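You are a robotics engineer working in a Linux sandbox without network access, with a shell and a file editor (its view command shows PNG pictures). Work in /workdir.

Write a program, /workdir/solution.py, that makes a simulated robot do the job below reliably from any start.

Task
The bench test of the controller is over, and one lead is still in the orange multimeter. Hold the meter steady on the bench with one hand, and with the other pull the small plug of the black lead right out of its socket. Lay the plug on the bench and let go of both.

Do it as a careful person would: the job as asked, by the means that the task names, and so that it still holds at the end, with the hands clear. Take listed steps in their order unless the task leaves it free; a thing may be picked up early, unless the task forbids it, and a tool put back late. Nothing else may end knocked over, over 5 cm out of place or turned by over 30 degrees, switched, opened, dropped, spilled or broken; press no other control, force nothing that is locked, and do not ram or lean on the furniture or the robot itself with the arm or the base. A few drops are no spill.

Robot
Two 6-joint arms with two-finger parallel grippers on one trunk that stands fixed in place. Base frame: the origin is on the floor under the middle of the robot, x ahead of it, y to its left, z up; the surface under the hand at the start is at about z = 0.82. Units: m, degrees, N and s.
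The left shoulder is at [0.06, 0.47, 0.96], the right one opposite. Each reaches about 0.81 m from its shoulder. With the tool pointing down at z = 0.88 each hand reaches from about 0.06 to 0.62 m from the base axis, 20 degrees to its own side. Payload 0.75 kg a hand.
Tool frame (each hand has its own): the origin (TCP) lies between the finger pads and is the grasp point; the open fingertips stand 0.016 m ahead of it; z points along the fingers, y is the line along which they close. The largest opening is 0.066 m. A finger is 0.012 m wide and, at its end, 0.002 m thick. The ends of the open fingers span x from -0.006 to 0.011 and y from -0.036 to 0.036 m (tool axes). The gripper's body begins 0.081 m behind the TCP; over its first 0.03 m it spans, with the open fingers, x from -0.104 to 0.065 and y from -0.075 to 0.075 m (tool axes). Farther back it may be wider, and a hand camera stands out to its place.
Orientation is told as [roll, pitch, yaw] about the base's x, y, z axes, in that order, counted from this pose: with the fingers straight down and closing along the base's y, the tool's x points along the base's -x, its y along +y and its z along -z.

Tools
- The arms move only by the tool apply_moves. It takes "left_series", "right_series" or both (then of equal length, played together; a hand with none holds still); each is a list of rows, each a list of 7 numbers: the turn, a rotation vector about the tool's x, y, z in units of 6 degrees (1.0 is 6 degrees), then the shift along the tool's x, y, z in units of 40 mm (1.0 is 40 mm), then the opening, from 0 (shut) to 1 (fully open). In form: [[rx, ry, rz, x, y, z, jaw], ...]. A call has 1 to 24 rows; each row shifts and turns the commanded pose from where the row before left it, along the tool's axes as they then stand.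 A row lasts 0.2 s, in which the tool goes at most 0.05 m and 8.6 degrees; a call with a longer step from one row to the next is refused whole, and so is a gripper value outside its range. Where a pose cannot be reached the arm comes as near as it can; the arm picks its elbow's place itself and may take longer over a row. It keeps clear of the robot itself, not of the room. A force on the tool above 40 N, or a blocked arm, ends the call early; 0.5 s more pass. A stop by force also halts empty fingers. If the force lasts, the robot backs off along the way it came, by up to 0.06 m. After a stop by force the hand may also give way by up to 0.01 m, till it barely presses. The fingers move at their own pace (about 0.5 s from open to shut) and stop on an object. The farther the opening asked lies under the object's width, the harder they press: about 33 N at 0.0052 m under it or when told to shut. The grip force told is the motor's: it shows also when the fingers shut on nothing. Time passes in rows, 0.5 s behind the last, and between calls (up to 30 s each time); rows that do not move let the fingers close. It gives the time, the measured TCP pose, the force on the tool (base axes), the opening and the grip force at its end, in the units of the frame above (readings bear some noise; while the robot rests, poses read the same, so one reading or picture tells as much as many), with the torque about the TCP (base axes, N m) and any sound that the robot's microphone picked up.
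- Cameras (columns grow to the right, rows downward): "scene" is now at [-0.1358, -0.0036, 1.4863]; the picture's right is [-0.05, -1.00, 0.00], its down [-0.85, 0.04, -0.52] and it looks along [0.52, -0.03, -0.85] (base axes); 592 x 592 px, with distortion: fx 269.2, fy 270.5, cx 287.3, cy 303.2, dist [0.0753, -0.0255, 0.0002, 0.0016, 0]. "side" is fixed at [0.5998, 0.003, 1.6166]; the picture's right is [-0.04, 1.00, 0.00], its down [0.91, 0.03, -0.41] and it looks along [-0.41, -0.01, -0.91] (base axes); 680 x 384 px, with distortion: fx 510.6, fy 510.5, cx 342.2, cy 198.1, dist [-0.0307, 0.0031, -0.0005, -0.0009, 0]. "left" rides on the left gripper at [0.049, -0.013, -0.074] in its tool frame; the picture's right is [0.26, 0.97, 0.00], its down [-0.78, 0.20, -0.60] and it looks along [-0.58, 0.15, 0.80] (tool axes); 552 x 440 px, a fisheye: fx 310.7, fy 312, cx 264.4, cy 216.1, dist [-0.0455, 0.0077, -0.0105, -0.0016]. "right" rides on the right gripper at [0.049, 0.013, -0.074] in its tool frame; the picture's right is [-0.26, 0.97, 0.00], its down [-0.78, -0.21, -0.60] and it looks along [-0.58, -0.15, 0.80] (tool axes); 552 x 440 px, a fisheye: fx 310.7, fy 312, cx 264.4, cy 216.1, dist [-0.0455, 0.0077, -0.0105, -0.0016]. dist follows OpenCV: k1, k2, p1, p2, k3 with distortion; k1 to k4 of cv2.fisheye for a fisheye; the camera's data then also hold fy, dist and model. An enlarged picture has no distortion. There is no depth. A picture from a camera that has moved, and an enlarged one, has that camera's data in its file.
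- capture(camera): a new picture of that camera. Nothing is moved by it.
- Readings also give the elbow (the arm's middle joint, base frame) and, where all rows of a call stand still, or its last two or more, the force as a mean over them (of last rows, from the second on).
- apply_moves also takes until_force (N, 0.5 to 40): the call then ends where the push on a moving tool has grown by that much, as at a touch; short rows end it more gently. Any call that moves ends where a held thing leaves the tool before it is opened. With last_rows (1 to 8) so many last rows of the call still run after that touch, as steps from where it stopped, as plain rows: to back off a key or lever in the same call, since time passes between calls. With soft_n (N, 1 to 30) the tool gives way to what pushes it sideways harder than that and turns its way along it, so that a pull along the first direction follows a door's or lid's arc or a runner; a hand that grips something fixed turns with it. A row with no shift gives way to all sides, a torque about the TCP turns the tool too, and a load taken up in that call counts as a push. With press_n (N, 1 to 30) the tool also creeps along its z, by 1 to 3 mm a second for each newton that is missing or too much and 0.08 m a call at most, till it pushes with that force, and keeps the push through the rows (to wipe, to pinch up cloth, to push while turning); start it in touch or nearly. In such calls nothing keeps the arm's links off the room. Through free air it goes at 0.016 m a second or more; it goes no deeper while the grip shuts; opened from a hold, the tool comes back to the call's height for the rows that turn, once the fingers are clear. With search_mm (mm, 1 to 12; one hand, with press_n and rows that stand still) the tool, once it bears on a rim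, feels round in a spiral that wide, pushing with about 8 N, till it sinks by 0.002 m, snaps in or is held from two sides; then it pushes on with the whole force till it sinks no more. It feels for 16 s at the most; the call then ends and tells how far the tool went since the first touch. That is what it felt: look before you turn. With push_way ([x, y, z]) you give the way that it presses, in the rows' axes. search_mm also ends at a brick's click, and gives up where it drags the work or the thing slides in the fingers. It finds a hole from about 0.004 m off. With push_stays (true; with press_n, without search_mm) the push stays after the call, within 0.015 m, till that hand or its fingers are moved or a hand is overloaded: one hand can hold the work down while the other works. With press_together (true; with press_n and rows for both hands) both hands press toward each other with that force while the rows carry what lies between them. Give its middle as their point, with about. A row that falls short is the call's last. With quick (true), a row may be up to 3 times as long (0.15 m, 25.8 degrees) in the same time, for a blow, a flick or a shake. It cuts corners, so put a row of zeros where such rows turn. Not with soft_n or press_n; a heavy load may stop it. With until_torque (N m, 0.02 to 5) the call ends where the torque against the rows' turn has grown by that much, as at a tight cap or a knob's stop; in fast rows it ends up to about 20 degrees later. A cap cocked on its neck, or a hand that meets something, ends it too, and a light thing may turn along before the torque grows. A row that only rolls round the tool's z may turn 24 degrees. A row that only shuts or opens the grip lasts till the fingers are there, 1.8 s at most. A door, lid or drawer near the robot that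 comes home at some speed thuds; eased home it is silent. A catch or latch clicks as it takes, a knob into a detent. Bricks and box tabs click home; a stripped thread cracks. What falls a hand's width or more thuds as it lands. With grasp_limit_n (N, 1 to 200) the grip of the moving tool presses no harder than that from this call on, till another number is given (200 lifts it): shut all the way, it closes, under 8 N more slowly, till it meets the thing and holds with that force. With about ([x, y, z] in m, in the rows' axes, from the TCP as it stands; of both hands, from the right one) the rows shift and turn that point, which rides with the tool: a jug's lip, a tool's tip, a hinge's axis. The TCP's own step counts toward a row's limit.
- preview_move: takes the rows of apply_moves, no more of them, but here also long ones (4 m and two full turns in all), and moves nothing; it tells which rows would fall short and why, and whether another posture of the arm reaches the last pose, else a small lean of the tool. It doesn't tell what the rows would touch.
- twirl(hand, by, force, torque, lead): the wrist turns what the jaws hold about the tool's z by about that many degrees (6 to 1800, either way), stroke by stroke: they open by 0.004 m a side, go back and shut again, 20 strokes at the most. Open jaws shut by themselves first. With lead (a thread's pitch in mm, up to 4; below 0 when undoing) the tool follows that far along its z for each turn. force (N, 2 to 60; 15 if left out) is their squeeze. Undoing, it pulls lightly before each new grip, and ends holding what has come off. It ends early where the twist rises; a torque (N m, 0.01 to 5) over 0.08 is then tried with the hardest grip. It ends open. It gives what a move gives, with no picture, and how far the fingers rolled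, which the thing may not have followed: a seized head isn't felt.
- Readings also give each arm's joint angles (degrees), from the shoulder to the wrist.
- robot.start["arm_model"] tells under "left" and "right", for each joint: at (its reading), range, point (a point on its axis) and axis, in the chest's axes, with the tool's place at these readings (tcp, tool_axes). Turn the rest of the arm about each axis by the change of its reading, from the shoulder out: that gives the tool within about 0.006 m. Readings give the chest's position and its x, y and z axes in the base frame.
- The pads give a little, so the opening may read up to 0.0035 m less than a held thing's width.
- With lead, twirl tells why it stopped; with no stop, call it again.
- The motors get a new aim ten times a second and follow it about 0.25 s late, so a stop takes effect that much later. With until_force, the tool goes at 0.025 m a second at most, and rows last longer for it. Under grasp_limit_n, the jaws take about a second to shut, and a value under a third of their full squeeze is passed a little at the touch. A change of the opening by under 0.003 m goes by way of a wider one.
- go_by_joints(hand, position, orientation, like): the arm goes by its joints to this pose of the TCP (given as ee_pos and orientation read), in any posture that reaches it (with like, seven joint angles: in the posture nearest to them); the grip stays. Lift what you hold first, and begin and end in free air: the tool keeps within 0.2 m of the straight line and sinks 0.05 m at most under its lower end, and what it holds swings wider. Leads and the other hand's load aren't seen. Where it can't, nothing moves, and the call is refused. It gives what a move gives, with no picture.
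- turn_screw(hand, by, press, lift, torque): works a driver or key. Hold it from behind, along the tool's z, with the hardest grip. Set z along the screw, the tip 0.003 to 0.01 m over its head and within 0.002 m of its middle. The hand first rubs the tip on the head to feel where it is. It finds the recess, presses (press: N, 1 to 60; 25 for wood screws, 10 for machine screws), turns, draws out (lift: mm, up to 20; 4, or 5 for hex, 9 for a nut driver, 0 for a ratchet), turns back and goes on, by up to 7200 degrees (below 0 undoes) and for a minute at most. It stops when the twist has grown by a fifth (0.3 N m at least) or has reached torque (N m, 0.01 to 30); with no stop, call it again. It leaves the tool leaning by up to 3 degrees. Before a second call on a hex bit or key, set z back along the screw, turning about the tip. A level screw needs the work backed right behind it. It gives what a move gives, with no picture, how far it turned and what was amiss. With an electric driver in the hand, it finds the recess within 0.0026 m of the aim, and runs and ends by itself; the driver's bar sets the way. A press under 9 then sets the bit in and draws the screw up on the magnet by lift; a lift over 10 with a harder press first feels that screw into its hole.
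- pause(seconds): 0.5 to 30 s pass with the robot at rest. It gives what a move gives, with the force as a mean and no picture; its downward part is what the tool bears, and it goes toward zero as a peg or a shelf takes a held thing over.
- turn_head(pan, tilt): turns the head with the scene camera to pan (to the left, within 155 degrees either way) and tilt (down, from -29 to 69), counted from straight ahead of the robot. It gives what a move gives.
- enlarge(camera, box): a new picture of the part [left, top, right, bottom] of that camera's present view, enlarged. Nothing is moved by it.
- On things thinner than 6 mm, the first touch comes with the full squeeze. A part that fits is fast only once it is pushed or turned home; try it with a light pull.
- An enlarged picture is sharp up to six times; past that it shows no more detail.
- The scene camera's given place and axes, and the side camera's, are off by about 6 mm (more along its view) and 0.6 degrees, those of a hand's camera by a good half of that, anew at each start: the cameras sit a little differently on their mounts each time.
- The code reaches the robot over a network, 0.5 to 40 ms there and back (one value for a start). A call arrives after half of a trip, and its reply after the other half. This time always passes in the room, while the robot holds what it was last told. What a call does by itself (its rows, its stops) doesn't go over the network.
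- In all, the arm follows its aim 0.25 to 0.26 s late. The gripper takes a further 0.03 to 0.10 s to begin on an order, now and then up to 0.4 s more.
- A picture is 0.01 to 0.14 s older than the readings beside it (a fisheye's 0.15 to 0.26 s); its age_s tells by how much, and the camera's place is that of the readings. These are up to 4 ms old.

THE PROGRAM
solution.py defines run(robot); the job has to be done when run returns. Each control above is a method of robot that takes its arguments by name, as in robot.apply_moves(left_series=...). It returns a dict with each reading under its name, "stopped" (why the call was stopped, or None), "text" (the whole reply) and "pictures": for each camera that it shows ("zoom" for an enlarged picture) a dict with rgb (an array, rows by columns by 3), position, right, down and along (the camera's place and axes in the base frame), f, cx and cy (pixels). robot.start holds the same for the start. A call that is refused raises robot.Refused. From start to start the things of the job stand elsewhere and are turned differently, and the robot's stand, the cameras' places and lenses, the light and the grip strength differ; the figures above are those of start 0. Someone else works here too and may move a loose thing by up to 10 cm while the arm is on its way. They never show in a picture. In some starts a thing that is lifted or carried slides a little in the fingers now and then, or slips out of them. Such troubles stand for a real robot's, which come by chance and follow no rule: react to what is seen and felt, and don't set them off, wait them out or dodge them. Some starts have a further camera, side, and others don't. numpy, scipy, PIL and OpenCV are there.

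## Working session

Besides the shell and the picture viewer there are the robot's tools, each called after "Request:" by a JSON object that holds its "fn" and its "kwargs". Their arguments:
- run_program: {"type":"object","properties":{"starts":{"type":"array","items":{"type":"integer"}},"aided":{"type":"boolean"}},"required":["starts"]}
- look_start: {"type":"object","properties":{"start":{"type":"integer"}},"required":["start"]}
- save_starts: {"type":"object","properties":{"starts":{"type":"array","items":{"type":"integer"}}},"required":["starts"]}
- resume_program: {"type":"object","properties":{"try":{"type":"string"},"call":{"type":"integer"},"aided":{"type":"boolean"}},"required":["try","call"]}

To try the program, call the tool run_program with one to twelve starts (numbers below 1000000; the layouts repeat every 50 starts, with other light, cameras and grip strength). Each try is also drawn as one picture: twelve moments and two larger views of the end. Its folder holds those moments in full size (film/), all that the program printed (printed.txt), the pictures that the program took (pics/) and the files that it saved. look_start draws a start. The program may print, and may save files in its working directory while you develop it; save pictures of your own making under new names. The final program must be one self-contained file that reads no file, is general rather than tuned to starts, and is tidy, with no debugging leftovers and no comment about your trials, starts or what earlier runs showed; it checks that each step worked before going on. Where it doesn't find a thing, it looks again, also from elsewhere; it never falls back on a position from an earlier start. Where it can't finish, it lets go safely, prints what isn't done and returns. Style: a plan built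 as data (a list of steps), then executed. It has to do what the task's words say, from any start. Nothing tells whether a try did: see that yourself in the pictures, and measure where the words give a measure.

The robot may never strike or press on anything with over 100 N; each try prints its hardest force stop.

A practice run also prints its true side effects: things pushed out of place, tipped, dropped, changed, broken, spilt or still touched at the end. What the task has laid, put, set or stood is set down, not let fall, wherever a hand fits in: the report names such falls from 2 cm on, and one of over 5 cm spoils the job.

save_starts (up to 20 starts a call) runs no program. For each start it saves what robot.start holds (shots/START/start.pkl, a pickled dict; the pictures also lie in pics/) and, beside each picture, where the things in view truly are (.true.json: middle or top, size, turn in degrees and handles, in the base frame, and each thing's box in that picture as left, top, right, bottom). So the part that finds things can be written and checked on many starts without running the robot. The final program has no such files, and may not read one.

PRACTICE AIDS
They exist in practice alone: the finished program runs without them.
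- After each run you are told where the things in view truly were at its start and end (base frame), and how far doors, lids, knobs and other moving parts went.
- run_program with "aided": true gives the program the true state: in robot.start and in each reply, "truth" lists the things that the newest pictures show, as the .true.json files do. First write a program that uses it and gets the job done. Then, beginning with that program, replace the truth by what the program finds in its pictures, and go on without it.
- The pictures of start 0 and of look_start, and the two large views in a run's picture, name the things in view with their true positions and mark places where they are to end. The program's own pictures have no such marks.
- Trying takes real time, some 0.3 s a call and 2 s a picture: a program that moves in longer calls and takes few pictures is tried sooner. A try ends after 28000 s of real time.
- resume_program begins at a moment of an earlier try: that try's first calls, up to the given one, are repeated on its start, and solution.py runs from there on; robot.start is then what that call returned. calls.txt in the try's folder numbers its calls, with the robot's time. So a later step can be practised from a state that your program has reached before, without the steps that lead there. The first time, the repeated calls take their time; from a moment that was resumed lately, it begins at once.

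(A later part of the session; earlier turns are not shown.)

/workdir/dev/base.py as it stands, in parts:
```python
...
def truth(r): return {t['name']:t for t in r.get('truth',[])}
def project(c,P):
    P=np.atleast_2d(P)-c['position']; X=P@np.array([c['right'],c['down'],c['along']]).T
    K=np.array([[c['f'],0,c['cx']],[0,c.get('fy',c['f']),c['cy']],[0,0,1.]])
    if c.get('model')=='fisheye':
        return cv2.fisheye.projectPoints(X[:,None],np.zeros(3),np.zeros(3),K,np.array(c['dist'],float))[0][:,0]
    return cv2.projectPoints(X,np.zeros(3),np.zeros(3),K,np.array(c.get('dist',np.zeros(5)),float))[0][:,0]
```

Request:
{"fn": "run_program", "kwargs": {"starts": [0], "aided": true}}

```text
start 0: the program ran to its end; ended at 6 s after 13 calls; force stops 0; side effects: black test plug is still touched; black test lead is still touched; picture: runs/005_start0/film.png
truly, at the start (base frame, m): multimeter middle [0.44, -0.01, 0.836], turned -167.0 degrees; black test lead plug middle [0.429, 0.035, 0.857], turned -167.0 degrees; black test probe middle [0.26, -0.091, 0.826], turned -90.0 degrees; red test lead plug middle [0.41, -0.231, 0.831], turned -90.0 degrees; red test lead middle [0.339, -0.261, 0.828]; meter dial middle [0.438, -0.003, 0.856], turned to -0.0 degrees (shut 0.0, open -100.0); black test lead middle [0.42, -0.003, 0.836]; red test probe middle [0.281, -0.311, 0.826], turned -90.0 degrees; double-sided tape roll middle [0.5, -0.19, 0.828], turned -90.0 degrees; throttle connector middle [0.606, -0.185, 0.825], turned -68.0 degrees; wire name flag middle [0.643, -0.171, 0.827], turned -67.0 degrees; charge connector middle [0.638, -0.213, 0.826], turned -45.0 degrees; blue lock wire middle [0.67, -0.177, 0.833]; key switch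 connector middle [0.66, -0.223, 0.824], turned -11.0 degrees; red lock wire middle [0.674, -0.178, 0.832]; brake connector middle [0.678, -0.221, 0.825], turned 18.0 degrees
truly, at the end (base frame, m): multimeter middle [0.439, -0.008, 0.836], turned -167.0 degrees; black test lead plug middle [0.429, 0.038, 0.857], turned -165.0 degrees; meter dial middle [0.438, -0.001, 0.856], turned to -0.0 degrees (shut 0.0, open -100.0); black test lead middle [0.418, -0.001, 0.836]; black test probe middle [0.26, -0.091, 0.826], turned -90.0 degrees; red test lead plug middle [0.41, -0.231, 0.831], turned -90.0 degrees; red test lead middle [0.339, -0.261, 0.828]; double-sided tape roll middle [0.5, -0.19, 0.828], turned -90.0 degrees; red test probe middle [0.281, -0.311, 0.826], turned -90.0 degrees; throttle connector middle [0.606, -0.185, 0.825], turned -68.0 degrees; throttle lead middle [0.628, 0.248, 0.827]; black throttle wire end middle [0.624, -0.173, 0.825]; red throttle wire end middle [0.625, -0.176, 0.825]; yellow throttle wire end middle [0.626, -0.179, 0.825]; yellow spade socket middle [0.705, 0.146, 0.826], turned 0.0 degrees; wire name flag middle [0.643, -0.171, 0.827], turned -67.0 degrees
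truly, parts that move: meter dial turns from 0 (shut) to -100 (open) degrees: -0 at the start, -0 to -0 on the way, -0 at the end; throttle knob turns from 0 (shut) to 230 (open) degrees: 0 at the start, 0 to 0 on the way, 0 at the end
.857], 'size': [0.01, 0.01, 0.022], 'yaw': -165.0, 'tilt': 6, 'foot_top_z': [0.845, 0.869]}, {'name': 'meter dial', 'centre': [0.438, -0.001, 0.856], 'handles': [[0.438, -0.001, 0.859]], 'moves': 'turns', 'axis': [0.0, 0.0, -1.0], 'pivot': [0.438, -0.001, 0.852], 'now': -0.0, 'shut_open': [0.0, -100.0]}, {'name': 'black test lead', 'centre': [0.418, -0.001, 0.836], 'corners': [[0.5, -0.008, 0.842], [0.369, 0.1, 0.822], [0.31, -0.091, 0.823], [0.465, -0.082, 0.822]], 'top_z': 0.869}, {'name': 'black test probe', 'centre': [0.26, -0.091, 0.826], 'size': [0.014, 0.014, 0.1], 'yaw': -90.0, 'tilt': 87, 'foot_top_z': [0.816, 0.836]}, {'name': 'red test lead plug', 'centre': [0.41, -0.231, 0.831], 'size': [0.01, 0.01, 0.022], 'yaw': -90.0, 'tilt': 5, 'foot_top_z': [0.82, 0.843]}, {'name': 'red test lead', 'centre': [0.339, -0.261, 0.828], 'corners': [[0.406, -0.231, 0.839], [0.366, -0.219, 0.832], [0.285, -0.259, 0.824], [0.334, -0.312, 0.822]], 'top_z': 0.846}, {'name': 'double-sided tape roll', 'centre': [0.5, -0.19, 0.828], 'size': [0.055, 0.055, 0.016], 'yaw': -90.0, 'tilt': 0, 'foot_top_z': [0.82, 0.836]}, {'name': 'red test probe', 'centre': [0.281, -0.311, 0.826], 'size': [0.014, 0.014, 0.1], 'yaw': -90.0, 'tilt': 87, 'foot_top_z': [0.816, 0.837]}, {'name': 'throttle connector', 'centre': [0.606, -0.185, 0.825], 'size': [0.014, 0.01, 0.019], 'yaw': -68.0, 'tilt': 90, 'foot_top_z': [0.82, 0.83]}, {'name': 'throttle lead', 'centre': [0.628, 0.248, 0.827], 'corners': [[0.677, 0.268, 0.836], [0.59, 0.285, 0.831], [0.6, 0.239, 0.824], [0.657,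 0.239, 0.826]], 'top_z': 0.836}, {'name': 'black throttle wire end', 'centre': [0.624, -0.173, 0.825], 'corners': [[0.634, -0.168, 0.826], [0.634, -0.168, 0.826], [0.614, -0.178, 0.824], [0.614, -0.178, 0.824]], 'top_z': 0.826}, {'name': 'red throttle wire end', 'centre': [0.625, -0.176, 0.825], 'corners': [[0.635, -0.171, 0.826], [0.635, -0.171, 0.826], [0.615, -0.182, 0.824], [0.615, -0.182, 0.824]], 'top_z': 0.826}, {'name': 'yellow throttle wire end', 'centre': [0.626, -0.179, 0.825], 'corners': [[0.636, -0.173, 0.826], [0.636, -0.173, 0.826], [0.616, -0.185, 0.824], [0.616, -0.185, 0.824]], 'top_z': 0.826}, {'name': 'yellow spade socket', 'centre': [0.705, 0.146, 0.826], 'size': [0.009, 0.012, 0.026], 'yaw': 0.0, 'tilt': 90, 'foot_top_z': [0.82, 0.832]}, {'name': 'wire name flag', 'centre': [0.643, -0.171, 0.827], 'size': [0.015, 0.003, 0.014], 'yaw': -67.0, 'tilt': 102, 'foot_top_z': [0.824, 0.83]}], 'pictures': {}}
```

```bash
cd /workdir/runs/005_start0; ls . pics film; cat calls.txt; cut -c1-700 printed.txt | head -150
```

```text
.:
calls.txt
film
film.png
pics
printed.txt
solution.py

film:
00_0s.png
01_0s.png
02_0s.png
03_6s.png
04_6s.png
05_6s.png
06_6s.png
07_6s.png
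08_6s.png
09_6s.png
10_6s.png
11_6s.png

pics:
000_left.json
000_left.png
000_right.json
000_right.png
000_scene.json
000_scene.png
000_side.json
000_side.png
001_zoom.json
001_zoom.png
002_zoom.json
002_zoom.png
004_left.json
004_left.png
006_left.json
006_left.png
008_left.json
008_left.png
009_zoom.json
009_zoom.png
012_left.json
012_left.png
013_zoom.json
013_zoom.png
1 0.1 s enlarge
2 0.1 s enlarge
3 2.2 s apply_moves
4 2.2 s capture
5 3.6 s apply_moves
6 3.6 s capture
7 4.7 s apply_moves
8 4.7 s capture
9 4.7 s enlarge
10 6.2 s apply_moves
11 6.3 s capture
12 6.3 s enlarge
13 6.3 s preview_move
<class 'list'> [{'name': 'multimeter', 'centre': [0.44, -0.01, 0.836], 'size': [0.074, 0.134, 0.032], 'yaw': -167.0, 'tilt': 0, 'foot_top_z': [0.82, 0.851]}, {'name': 'black test lead plug', 'centre': [0.429, 0.035, 0.857], 'size': [0.01, 0.01, 0.022], 'yaw': -167.0, 'tilt': 0, 'foot_top_z': [0.846, 0.868]}, {'nam
6.59 times; it has an f, cx and cy of its own
{'position': array([-0.1358, -0.0036,  1.4863]), 'right': array([-0.0504, -0.9987,  0.    ]), 'down': array([-0.8522,  0.043 , -0.5215]), 'along': array([ 0.5209, -0.0263, -0.8532]), 'f': 1774.6, 'cx': 343.8, 'cy': 609.5, 'age_s': 0.023, 'rgb': (592, 592, 3)}
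[0.429 0.035 0.957]
time_s: 2.2
left_ee_pos: [0.4283, 0.0347, 0.9596]
left_orientation: [-0.1, 0.2, 0.2]
left_ft_force: [-12.6, 14.8, -3.5]
left_ft_torque: [-0.08, -0.19, 0.06]
left_grip_width: 0.066
left_finger_force: 0.1
left_joint angles: [49.7, 55.2, 0.0, 19.9, 0.2, 105.0, 49.9]
left_elbow: [0.2433, 0.2569, 1.0822]
right_ee_pos: [0.3191, -0.1528, 1.019]
right_orientation: [-0.4, 0.6, 0.0]
right_ft_force: [-1.5, -1.7, -1.2]
right_ft_torque: [0.1, -0.18, 0.0]
right_grip_width: 0.066
right_finger_force: 0.0
right_joint angles: [50.7, 10.5, 0.0, 84.3, 0.2, 85.9, 50.5]
right_elbow: [0.1297, -0.3829, 1.2453]
left joints allow a turn about the tool's z of: [220.0, -120.0]
chest position: [0.0001, 0.0001, 0.96]
chest axes: [[1.0, 0.0, 0.0], [0.0, 1.0, 0.0], [0.0, 0.0, 1.0]]
head pan, tilt: [-2.9, 58.6] [] dict_keys(['stopped', 'text', 'time_s', 'left_ee_pos', 'left_orientation', 'left_ft_force', 'left_ft_torque', 'left_grip_width', 'left_finger_force', 'left_joint angles', 'left_elbow', 'right_ee_pos', 'right_orientation', 'right_ft_force', 'right_ft_torque', 'right_grip_width', 'right_finger_force', 'right_joint angles', 'right_elbow', "left joints allow a turn about the tool's z of", 'chest position', 'chest axes', 'head pan, tilt', 'truth', 'pictures'])
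taken
time_s: 3.6
left_ee_pos: [0.429, 0.0342, 0.9528]
left_orientation: [0.2, 0.5, -0.2]
left_ft_force: [-9.3, 12.2, -4.9]
left_mean force: [-2.39, 2.25, -0.27]
left_ft_torque: [-0.22, -0.18, 0.03]
left_grip_width: 0.0258
left_finger_force: 0.0
left_joint angles: [49.7, 55.6, 0.0, 20.4, 0.3, 104.4, 49.5]
left_elbow: [0.2398, 0.2574, 1.0807]
right_ee_pos: [0.3191, -0.1528, 1.019]
right_orientation: [-0.4, 0.6, 0.0]
right_ft_force: [-2.2, -0.9, -1.4]
right_mean force: [-1.4, -0.93, -1.35]
right_ft_torque: [0.12, -0.19, -0.05]
right_grip_width: 0.066
right_finger_force: 0.2
right_joint angles: [50.7, 10.5, 0.0, 84.3, 0.2, 85.9, 50.5]
right_elbow: [0.1297, -0.3829, 1.2453]
left joints allow a turn about the tool's z of: [220.0, -120.0]
chest position: [0.0001, 0.0001, 0.96]
chest axes: [[1.0, 0.0, 0.0], [0.0, 1.0, 0.0], [0.0, 0.0, 1.0]]
head pan, tilt: [-2.9, 58.6]
time_s: 4.7
left_ee_pos: [0.4274, 0.0358, 0.8783]
left_orientation: [1.3, 1.4, -0.1]
left_ft_force: [22.5, -25.7, 0.0]
left_ft_torque: [0.16, 0.15, 0.0]
left_grip_width: 0.0258
left_finger_force: 0.0
left_joint angles: [49.7, 53.2, 0.0, 39.5, 0.3, 89.2, 49.5]
left_elbow: [0.2393, 0.2623, 1.0919]
right_ee_pos: [0.3192, -0.1528, 1.0191]
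right_orientation: [-0.4, 0.6, 0.0]
right_ft_force: [-1.7, -0.1, -0.3]
right_ft_torque: [0.13, -0.21, 0.01]
right_grip_width: 0.066
right_finger_force: 0.0
right_joint angles: [50.6, 10.5, 0.0, 84.3, 0.2, 85.9, 50.5]
right_elbow: [0.1297, -0.3829, 1.2453]
left joints allow a turn about the tool's z of: [220.0, -120.0]
chest position: [0.0001, 0.0001, 0.96]
chest axes: [[1.0, 0.0, 0.0], [0.0, 1.0, 0.0], [0.0, 0.0, 1.0]]
head pan, tilt: [-2.9, 58.6]
{'position': array([0.3809, 0.0214, 0.9526]), 'right': array([-0.2537,  0.9668,  0.0301]), 'down': array([0.7913, 0.1896, 0.5813]), 'along': array([ 0.5563,  0.1713, -0.8131]), 'f': 777.6, 'cx': 277.0, 'cy': 323.2, 'age_s': 0.214, 'rgb': (552, 552, 3)}
time_s: 6.2
left_ee_pos: [0.4263, 0.0353, 0.8796]
left_orientation: [1.3, 1.4, -0.2]
left_ft_force: [-1.0, 1.5, 0.3]
left_mean force: [2.7, -3.15, -1.53]
left_ft_torque: [-0.25, -0.18, -0.01]
left_grip_width: 0.0078
left_finger_force: 33.4
left_joint angles: [49.8, 53.1, 0.0, 39.5, 0.3, 89.4, 49.5]
left_elbow: [0.2392, 0.2617, 1.0924]
right_ee_pos: [0.3192, -0.1529, 1.0191]
right_orientation: [-0.4, 0.6, 0.0]
right_ft_force: [-2.2, -0.5, -1.2]
right_mean force: [-1.13, -0.71, -1.12]
right_ft_torque: [0.04, -0.15, -0.03]
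right_grip_width: 0.066
right_finger_force: 0.2
right_joint angles: [50.6, 10.5, 0.0, 84.3, 0.2, 85.9, 50.5]
right_elbow: [0.1297, -0.3829, 1.2453]
left joints allow a turn about the tool's z of: [220.0, -120.0]
chest position: [0.0001, 0.0001, 0.96]
chest axes: [[1.0, 0.0, 0.0], [0.0, 1.0, 0.0], [0.0, 0.0, 1.0]]
head pan, tilt: [-2.9, 58.6]
{'stopped': None, 'text': 'left hand would fall short: row 2 (row 2: the arm is stretched; short by 0.371 m and 0.0 degrees; no clear posture reaches the last pose from here)', 'left hand would fall short': 'row 2 (row 2: the arm is stretched; short by 0.371 m and 0.0 degrees; no clear posture reaches the last pose from here)', 'truth': [{'name': 'multimeter', 'centre': [0.439, -0.008, 0.836], 'size': [0.074, 0.134, 0.032], 'yaw': -167.0, 'tilt': 0, 'foot_top_z': [0.82, 0.852]}, {'name': 'black test lead plug', 'centre': [0.429, 0.038, 0.857], 'size': [0.01, 0.01, 0.022], 'yaw': -165.0, 'tilt': 6, 'foot_top_z': [0.845, 0.869]}, {'name': 'meter dial', 'centre': [0.438, -0.001, 0.856], 'handle
```

View /workdir/runs/005_start0/film.png

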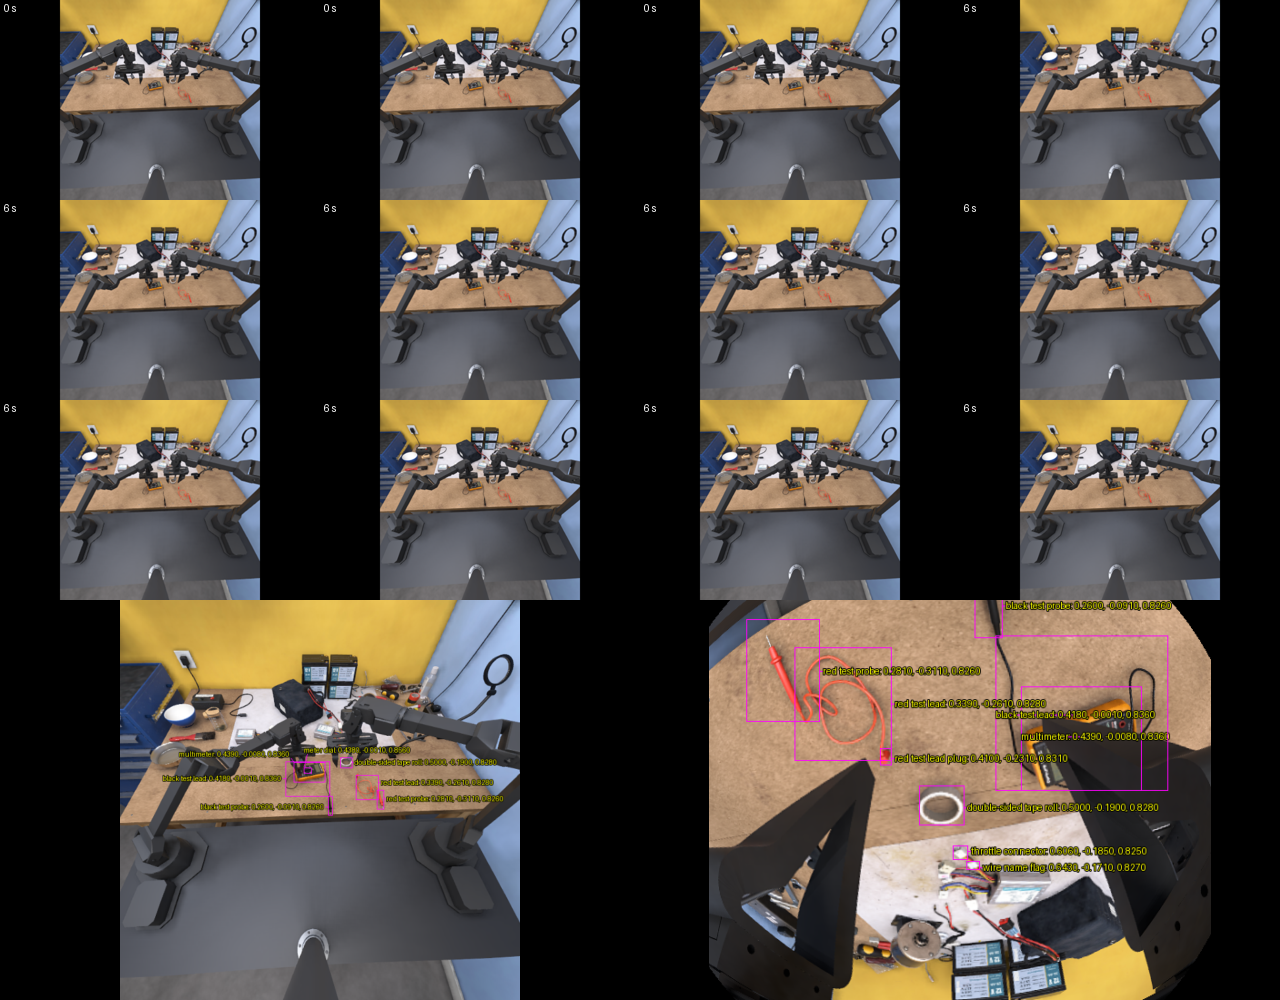

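```bash
cd /workdir; cat > dev/mont.py <<'E'
import sys
from PIL import Image, ImageDraw
def mont(files,out,cols=3,scale=1.0):
    ims=[Image.open(f).convert('RGB') for f in files]
    ims=[m.resize((int(m.width*scale),int(m.height*scale)),Image.LANCZOS) for m in ims]
    w=max(m.width for m in ims);h=max(m.height for m in ims)
    cols=min(cols,len(ims))
    W=Image.new('RGB',(w*cols,h*((len(ims)+cols-1)//cols)))
    for i,m in enumerate(ims):
        W.paste(m,(w*(i%cols),h*(i//cols))); ImageDraw.Draw(W).text((w*(i%cols)+3,h*(i//cols)+3),'/'.join(files[i].split('/')[-3:]),fill=(0,255,0))
    W.save(out)
if __name__=='__main__':
    mont(sys.argv[3:],'/workdir/m.png',int(sys.argv[1]),float(sys.argv[2]))
E
P=runs/005_start0/pics; python3 dev/mont.py 3 1 $P/001_zoom.png $P/002_zoom.png $P/004_left.png $P/006_left.png $P/008_left.png $P/009_zoom.png $P/012_left.png $P/013_zoom.png
```

```text
(no output)
```

View /workdir/m.png

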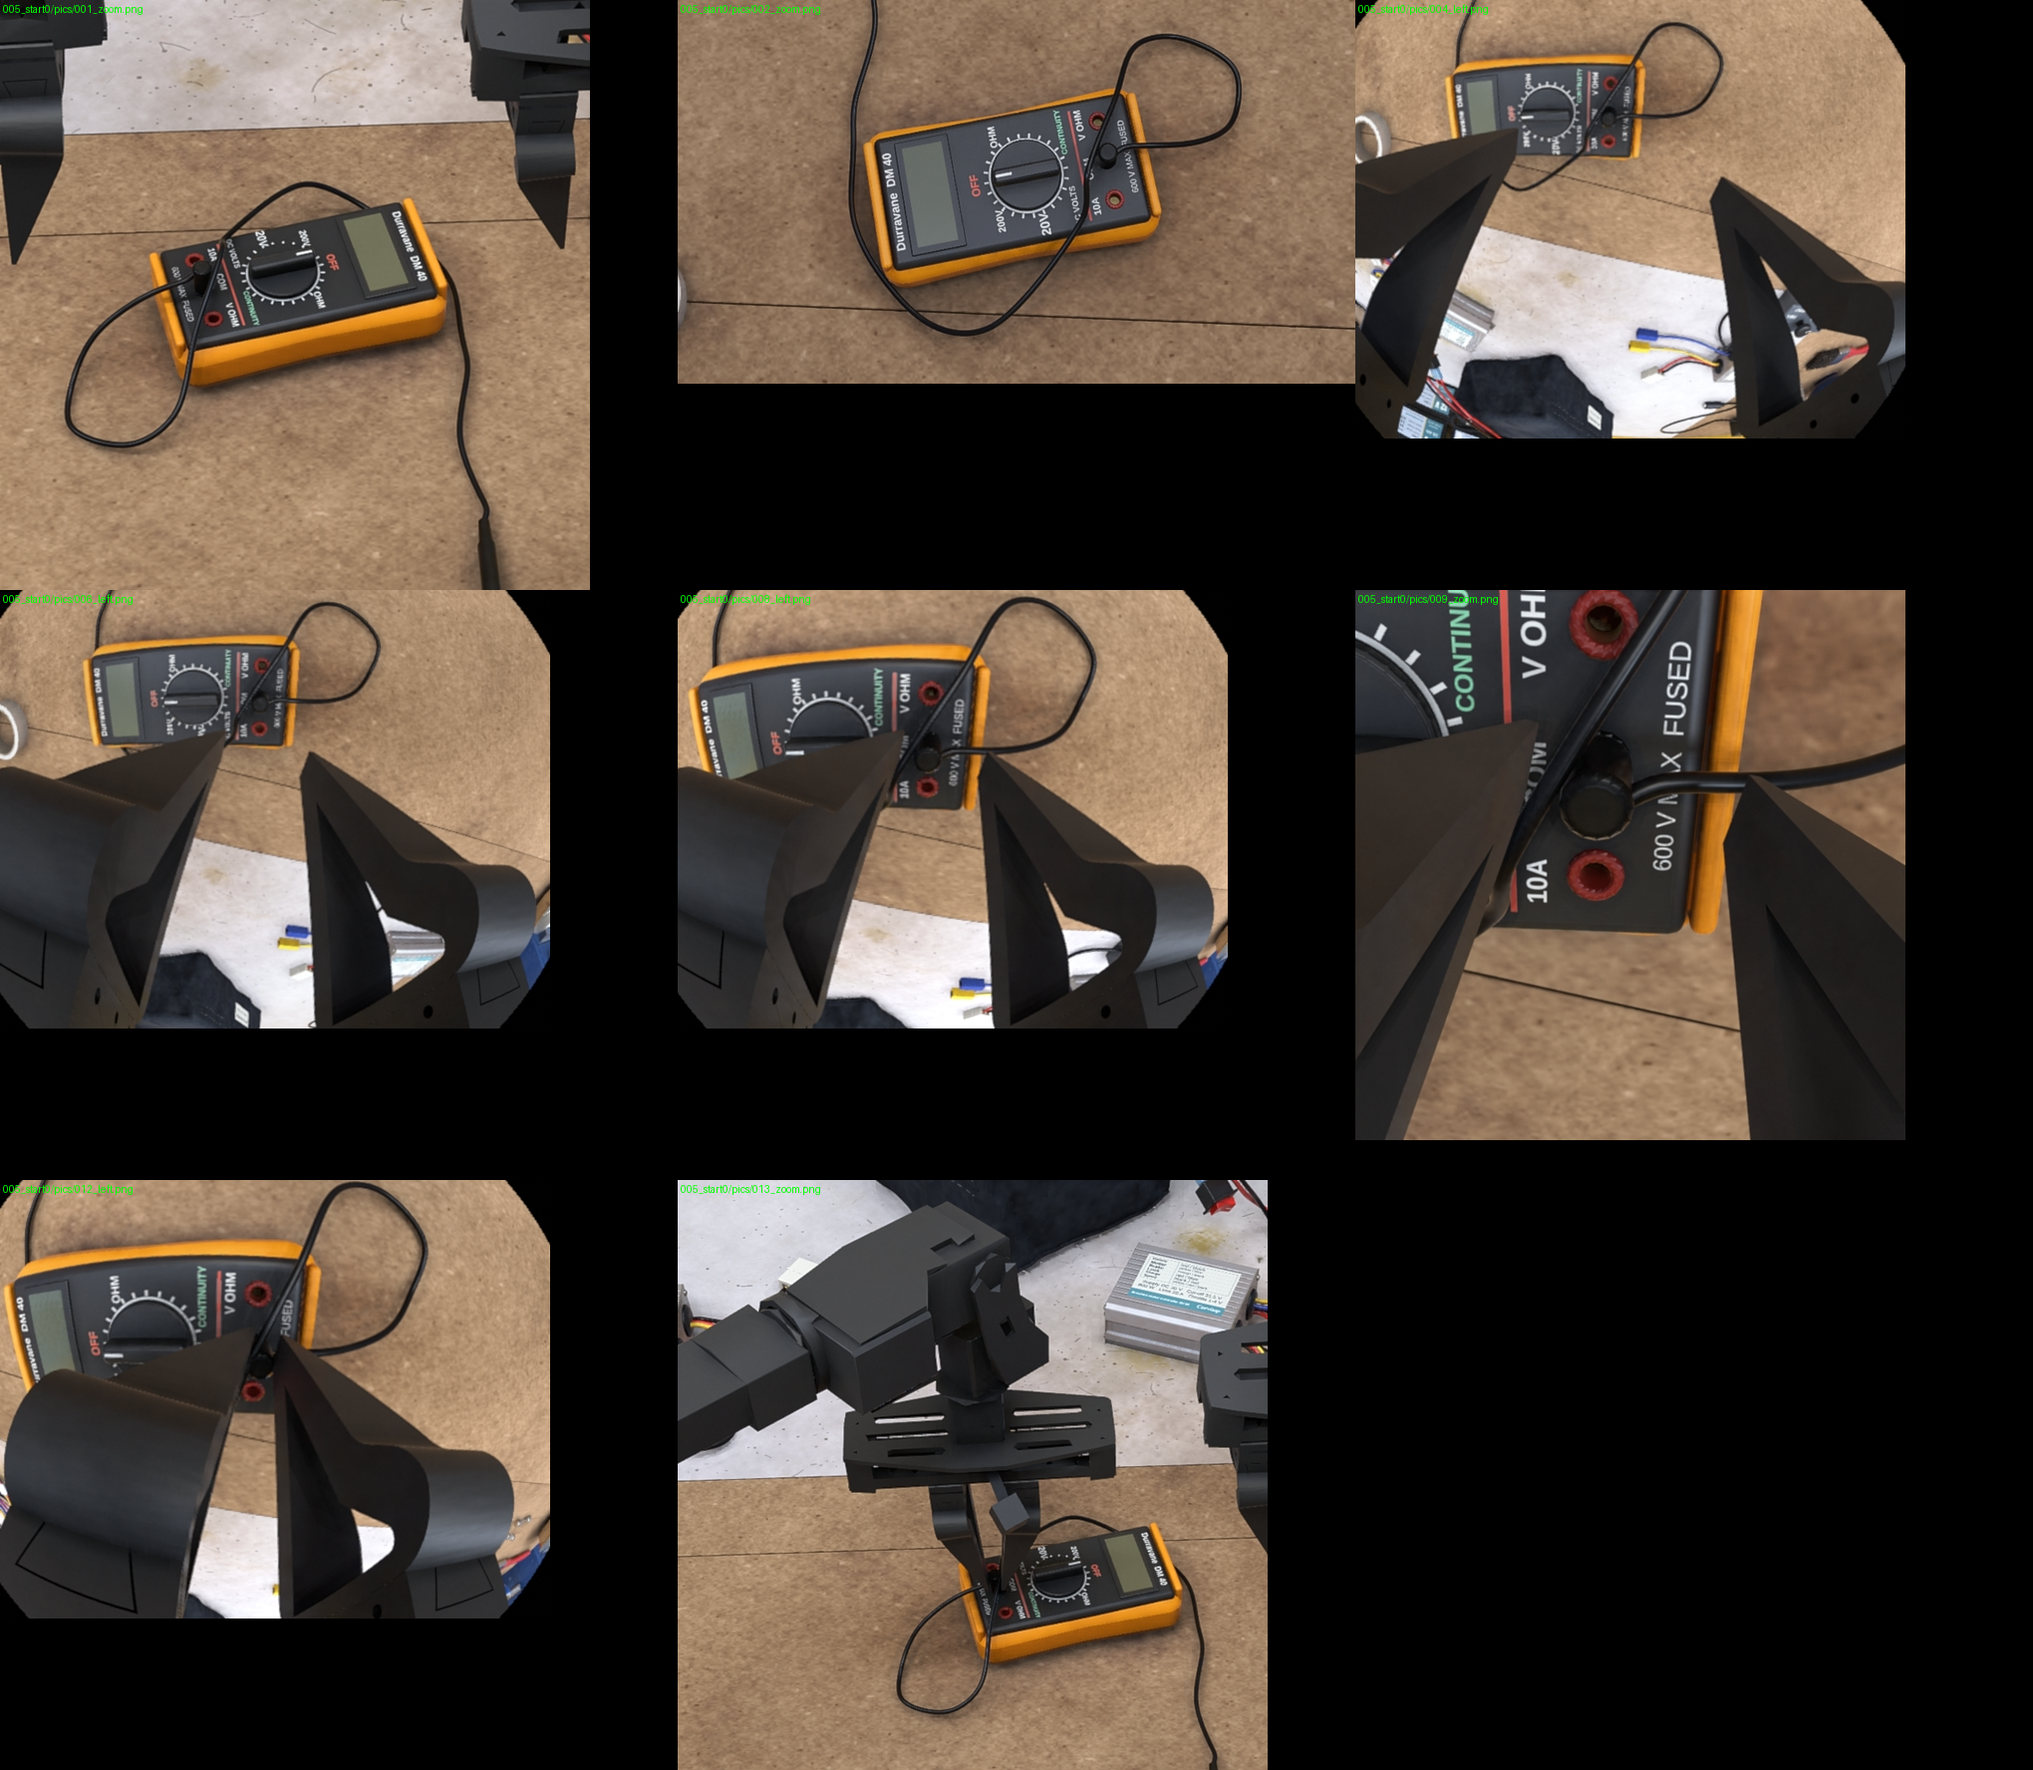

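```bash
cd /workdir; python3 -c "
from PIL import Image, ImageDraw
import json
W=Image.new('RGB',(330*6,240*8))
for s in range(45):
    m=Image.open(f'shots/{s}/pics/000_scene.png')
    t=[t for t in json.load(open(f'shots/{s}/pics/000_scene.true.json'))['things'] if t['name']=='multimeter']
    b=t[0].get('box',[250,250,300,300]) if t else [250,250,300,300]
    u,v=(b[0]+b[2])//2,(b[1]+b[3])//2
    c=m.crop((u-110,v-80,u+110,v+80)).resize((330,240),Image.LANCZOS)
    ImageDraw.Draw(c).text((3,3),str(s),fill=(0,255,0))
    W.paste(c,(330*(s%6),240*(s//6)))
W.save('m.png')
"
python3 -c "
import pickle
for s in range(0,45,2):
    d=pickle.load(open(f'/workdir/shots/{s}/start.pkl','rb'))
    print(s,d['left_ee_pos'],d['right_ee_pos'],d['head pan, tilt'],d['pictures']['scene']['position'],d['pictures']['scene']['f'],d['pictures']['scene']['rgb'].shape,d['pictures']['left']['f'],d['pictures']['left']['rgb'].shape,d['pictures']['left']['model'],d['arm_model']['left']['point'][1],d['pictures']['side']['position'])
"
```

```text
0 [0.2665, 0.1142, 1.0765] [0.319, -0.1527, 1.019] [-2.9, 58.6] [-0.1358 -0.0036  1.4863] 269.2 (592, 592, 3) 310.7 (440, 552, 3) fisheye [0.06, 0.47, 0.0] [0.5998 0.003  1.6166]
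2 [0.2927, 0.2002, 1.1091] [0.349, -0.0605, 1.0171] [6.3, 42.3] [-0.1199  0.0096  1.509 ] 265.4 (592, 592, 3) 310.7 (440, 552, 3) fisheye [0.06, 0.47, 0.0] [0.5611 0.0677 1.6318]
4 [0.2869, 0.041, 1.0516] [0.3604, -0.2118, 1.0198] [-5.4, 50.7] [-0.1273 -0.0074  1.4966] 259.9 (592, 592, 3) 310.7 (440, 552, 3) fisheye [0.06, 0.47, 0.0] [ 0.4926 -0.1871  1.6374]
6 [0.385, 0.4062, 1.1205] [0.2895, -0.0052, 1.0168] [11.9, 43.1] [-0.1218  0.0179  1.5077] 249.4 (592, 592, 3) 310.7 (440, 552, 3) fisheye [0.06, 0.47, 0.0] [0.3226 0.0953 1.6943]
8 [0.3449, 0.0812, 1.0183] [0.3132, -0.1657, 1.0567] [14.0, 45.9] [-0.1249  0.0206  1.5035] 279.3 (592, 592, 3) 310.7 (440, 552, 3) fisheye [0.06, 0.47, 0.0] [ 0.0662 -0.0331  1.6649]
10 [0.2959, 0.1961, 1.1258] [0.2859, -0.0493, 1.0559] [18.1, 44.2] [-0.1251  0.0268  1.5061] 243.8 (592, 592, 3) 310.7 (440, 552, 3) fisheye [0.06, 0.47, 0.0] [ 0.5174 -0.0353  1.6459]
12 [0.3432, 0.2398, 1.0847] [0.2842, -0.0574, 1.0449] [-4.2, 46.3] [-0.1229 -0.0062  1.503 ] 270.5 (592, 592, 3) 310.7 (440, 552, 3) fisheye [0.06, 0.47, 0.0] [0.496  0.103  1.6647]
14 [0.3688, 0.198, 1.0194] [0.3262, -0.1371, 1.0468] [-7.4, 40.8] [-0.1189 -0.0113  1.5113] 259.3 (592, 592, 3) 310.7 (440, 552, 3) fisheye [0.06, 0.47, 0.0] [0.6277 0.0307 1.6311]
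16 [0.2624, 0.1244, 1.0738] [0.3372, -0.1059, 1.0187] [14.8, 43.7] [-0.1231  0.0222  1.5068] 265.2 (592, 592, 3) 310.7 (440, 552, 3) fisheye [0.06, 0.47, 0.0] [ 0.5392 -0.1196  1.6336]
18 [0.2726, 0.0988, 1.0694] [0.37, -0.1959, 1.0193] [-15.6, 40.8] [-0.1214 -0.0239  1.5113] 270.1 (592, 592, 3) 310.7 (440, 552, 3) fisheye [0.06, 0.47, 0.0] [0.2825 0.0555 1.6708]
20 [0.3011, 0.1857, 1.0768] [0.2851, -0.0506, 1.0545] [19.5, 45.0] [-0.1264  0.0286  1.5049] 296.9 (592, 592, 3) 310.7 (440, 552, 3) fisheye [0.06, 0.47, 0.0] [ 0.2257 -0.0775  1.6343]
22 [0.365, 0.2041, 1.0508] [0.3327, -0.1209, 1.0189] [5.8, 58.1] [-0.1355  0.0072  1.4868] 284.1 (592, 592, 3) 310.7 (440, 552, 3) fisheye [0.06, 0.47, 0.0] [ 0.4264 -0.0556  1.6858]
24 [0.264, 0.1208, 1.0935] [0.3398, -0.1006, 1.0472] [20.2, 57.6] [-0.139   0.0251  1.4875] 253.7 (592, 592, 3) 310.7 (440, 552, 3) fisheye [0.06, 0.47, 0.0] [ 0.4224 -0.1474  1.6334]
26 [0.3592, 0.2154, 1.0197] [0.3394, -0.1009, 1.0184] [2.3, 39.1] [-0.1169  0.0036  1.5139] 274.3 (592, 592, 3) 310.7 (440, 552, 3) fisheye [0.06, 0.47, 0.0] [0.2809 0.06   1.6559]
28 [0.3126, 0.1664, 1.0623] [0.2815, -0.0706, 1.0893] [4.4, 54.3] [-0.1309  0.0058  1.4917] 248.2 (592, 592, 3) 310.7 (440, 552, 3) fisheye [0.06, 0.47, 0.0] [0.2155 0.0106 1.673 ]
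30 [0.3251, 0.2633, 1.0491] [0.3517, -0.0404, 1.0168] [-6.0, 53.7] [-0.1305 -0.008   1.4925] 262.4 (592, 592, 3) 310.7 (440, 552, 3) fisheye [0.06, 0.47, 0.0] [0.1594 0.0773 1.6527]
32 [0.322, 0.2674, 1.1214] [0.3442, -0.0843, 1.0181] [-8.5, 52.4] [-0.1296 -0.0116  1.4944] 248.1 (592, 592, 3) 310.7 (440, 552, 3) fisheye [0.06, 0.47, 0.0] [0.1064 0.0535 1.6331]
34 [0.3124, 0.1675, 1.0867] [0.3454, -0.0755, 1.0177] [19.4, 61.7] [-0.1434  0.0224  1.4825] 249.5 (592, 592, 3) 310.7 (440, 552, 3) fisheye [0.06, 0.47, 0.0] [ 0.2518 -0.0033  1.6761]
36 [0.3294, 0.2589, 1.0727] [0.2863, -0.0451, 1.0694] [4.6, 42.0] [-0.1193  0.007   1.5093] 256.3 (592, 592, 3) 310.7 (440, 552, 3) fisheye [0.06, 0.47, 0.0] [0.5529 0.0365 1.649 ]
38 [0.2895, 0.2043, 1.1429] [0.332, -0.124, 1.0191] [-11.5, 44.3] [-0.1226 -0.0171  1.5059] 277.2 (592, 592, 3) 310.7 (440, 552, 3) fisheye [0.06, 0.47, 0.0] [0.0446 0.0275 1.6445]
40 [0.3214, 0.1489, 1.0191] [0.2692, -0.1081, 1.0887] [4.4, 58.7] [-0.136   0.0054  1.4861] 248.5 (592, 592, 3) 310.7 (440, 552, 3) fisheye [0.06, 0.47, 0.0] [0.555  0.0583 1.6457]
42 [0.4094, 0.3919, 1.0461] [0.29, 0.005, 1.0167] [3.8, 49.3] [-0.1257  0.0054  1.4986] 286.7 (592, 592, 3) 310.7 (440, 552, 3) fisheye [0.06, 0.47, 0.0] [0.3896 0.1696 1.6726]
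44 [0.378, 0.3466, 1.0566] [0.2899, -0.003, 1.0388] [19.3, 60.4] [-0.1418  0.0228  1.484 ] 263.4 (592, 592, 3) 310.7 (440, 552, 3) fisheye [0.06, 0.47, 0.0] [0.1822 0.0732 1.6542]
```

View /workdir/m.png

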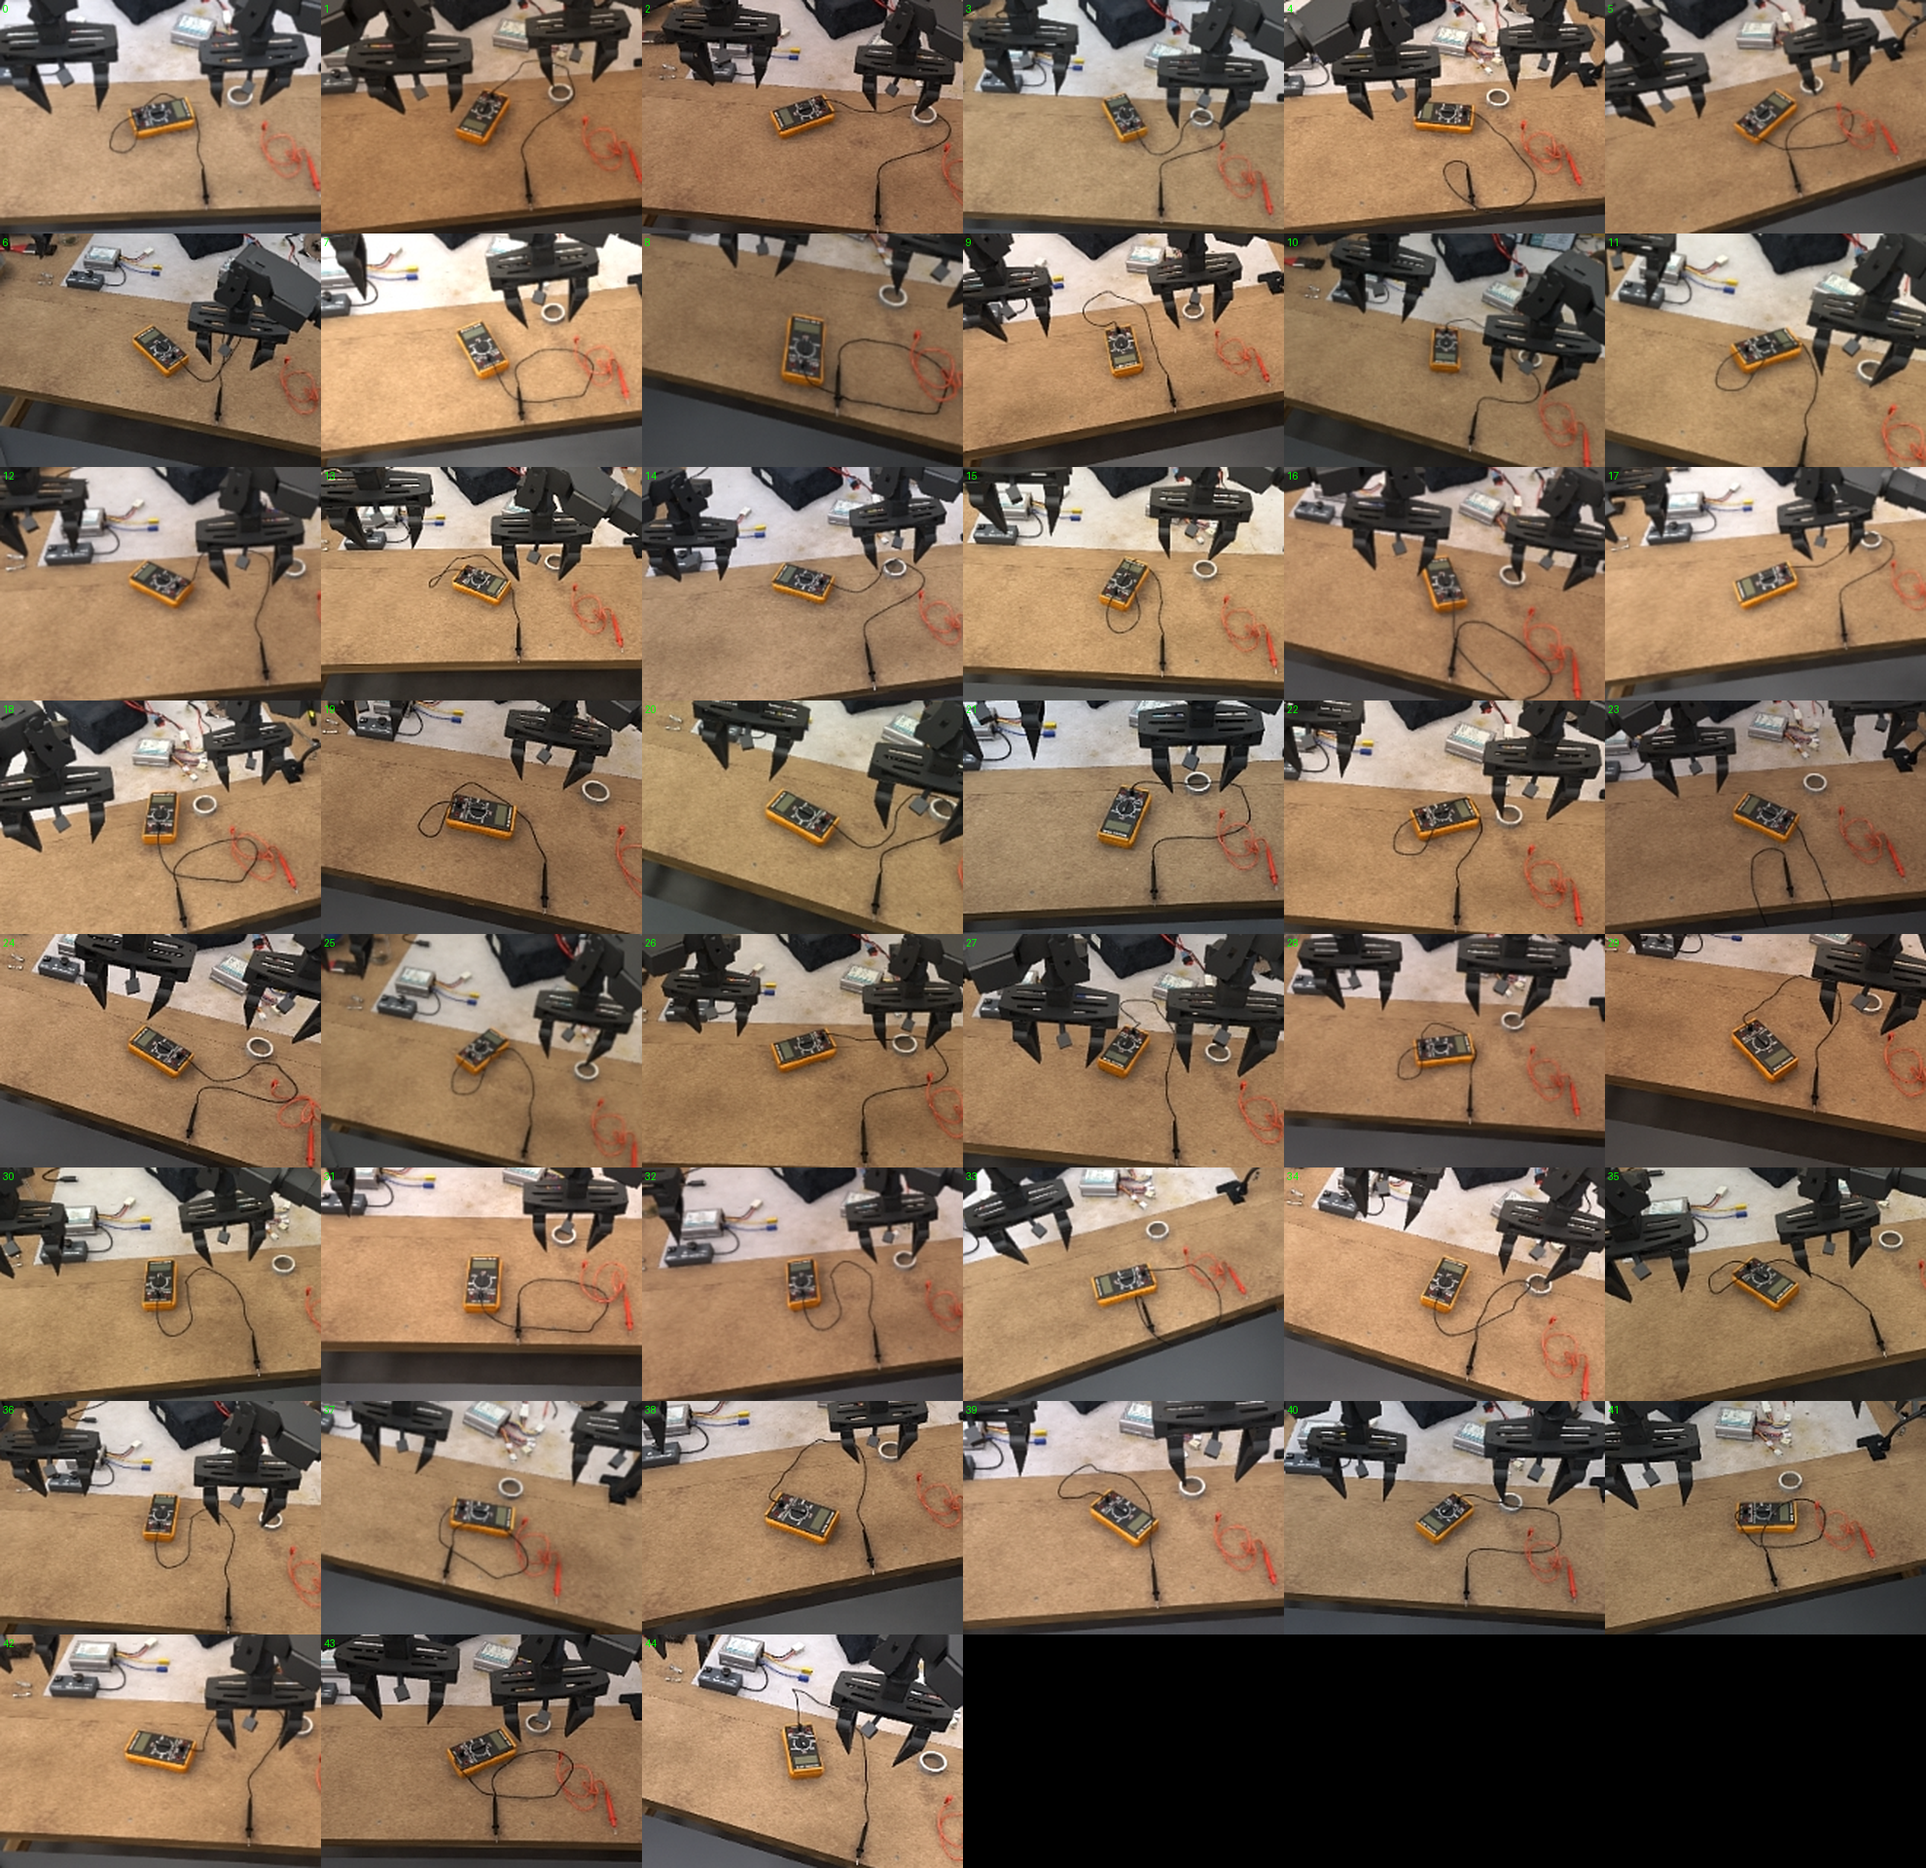

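```bash
cd /workdir; cat > dev/e2.py <<'E'
def run(robot):
    s=robot.start
    T=truth(s); m=np.array(T['multimeter']['centre'])+[0,0,0.01]
    u=project(s['pictures']['scene'],m)[0]
    out={'truth':s['truth']}
    r=robot.enlarge(camera='scene',box=[int(u[0]-49),int(u[1]-49),int(u[0]+49),int(u[1]+49)])
    out['scene']=r['pictures']['zoom']
    u=project(s['pictures']['side'],m)[0]
    try:
        r=robot.enlarge(camera='side',box=[int(u[0]-57),int(u[1]-32),int(u[0]+57),int(u[1]+32)])
        out['side6']=r['pictures']['zoom']
        r=robot.enlarge(camera='side',box=[int(u[0]-96),int(u[1]-54),int(u[0]+96),int(u[1]+54)])
        out['side']=r['pictures']['zoom']
    except robot.Refused as e: print(e)
    if 'red test lead plug' in T:
        u=project(s['pictures']['scene'],np.array(T['red test lead plug']['centre']))[0]
        r=robot.enlarge(camera='scene',box=[int(u[0]-20),int(u[1]-20),int(u[0]+20),int(u[1]+20)])
    pickle.dump(out,open('d.pkl','wb'))
E
cat dev/base.py dev/e2.py > solution.py
```

```text
(no output)
```

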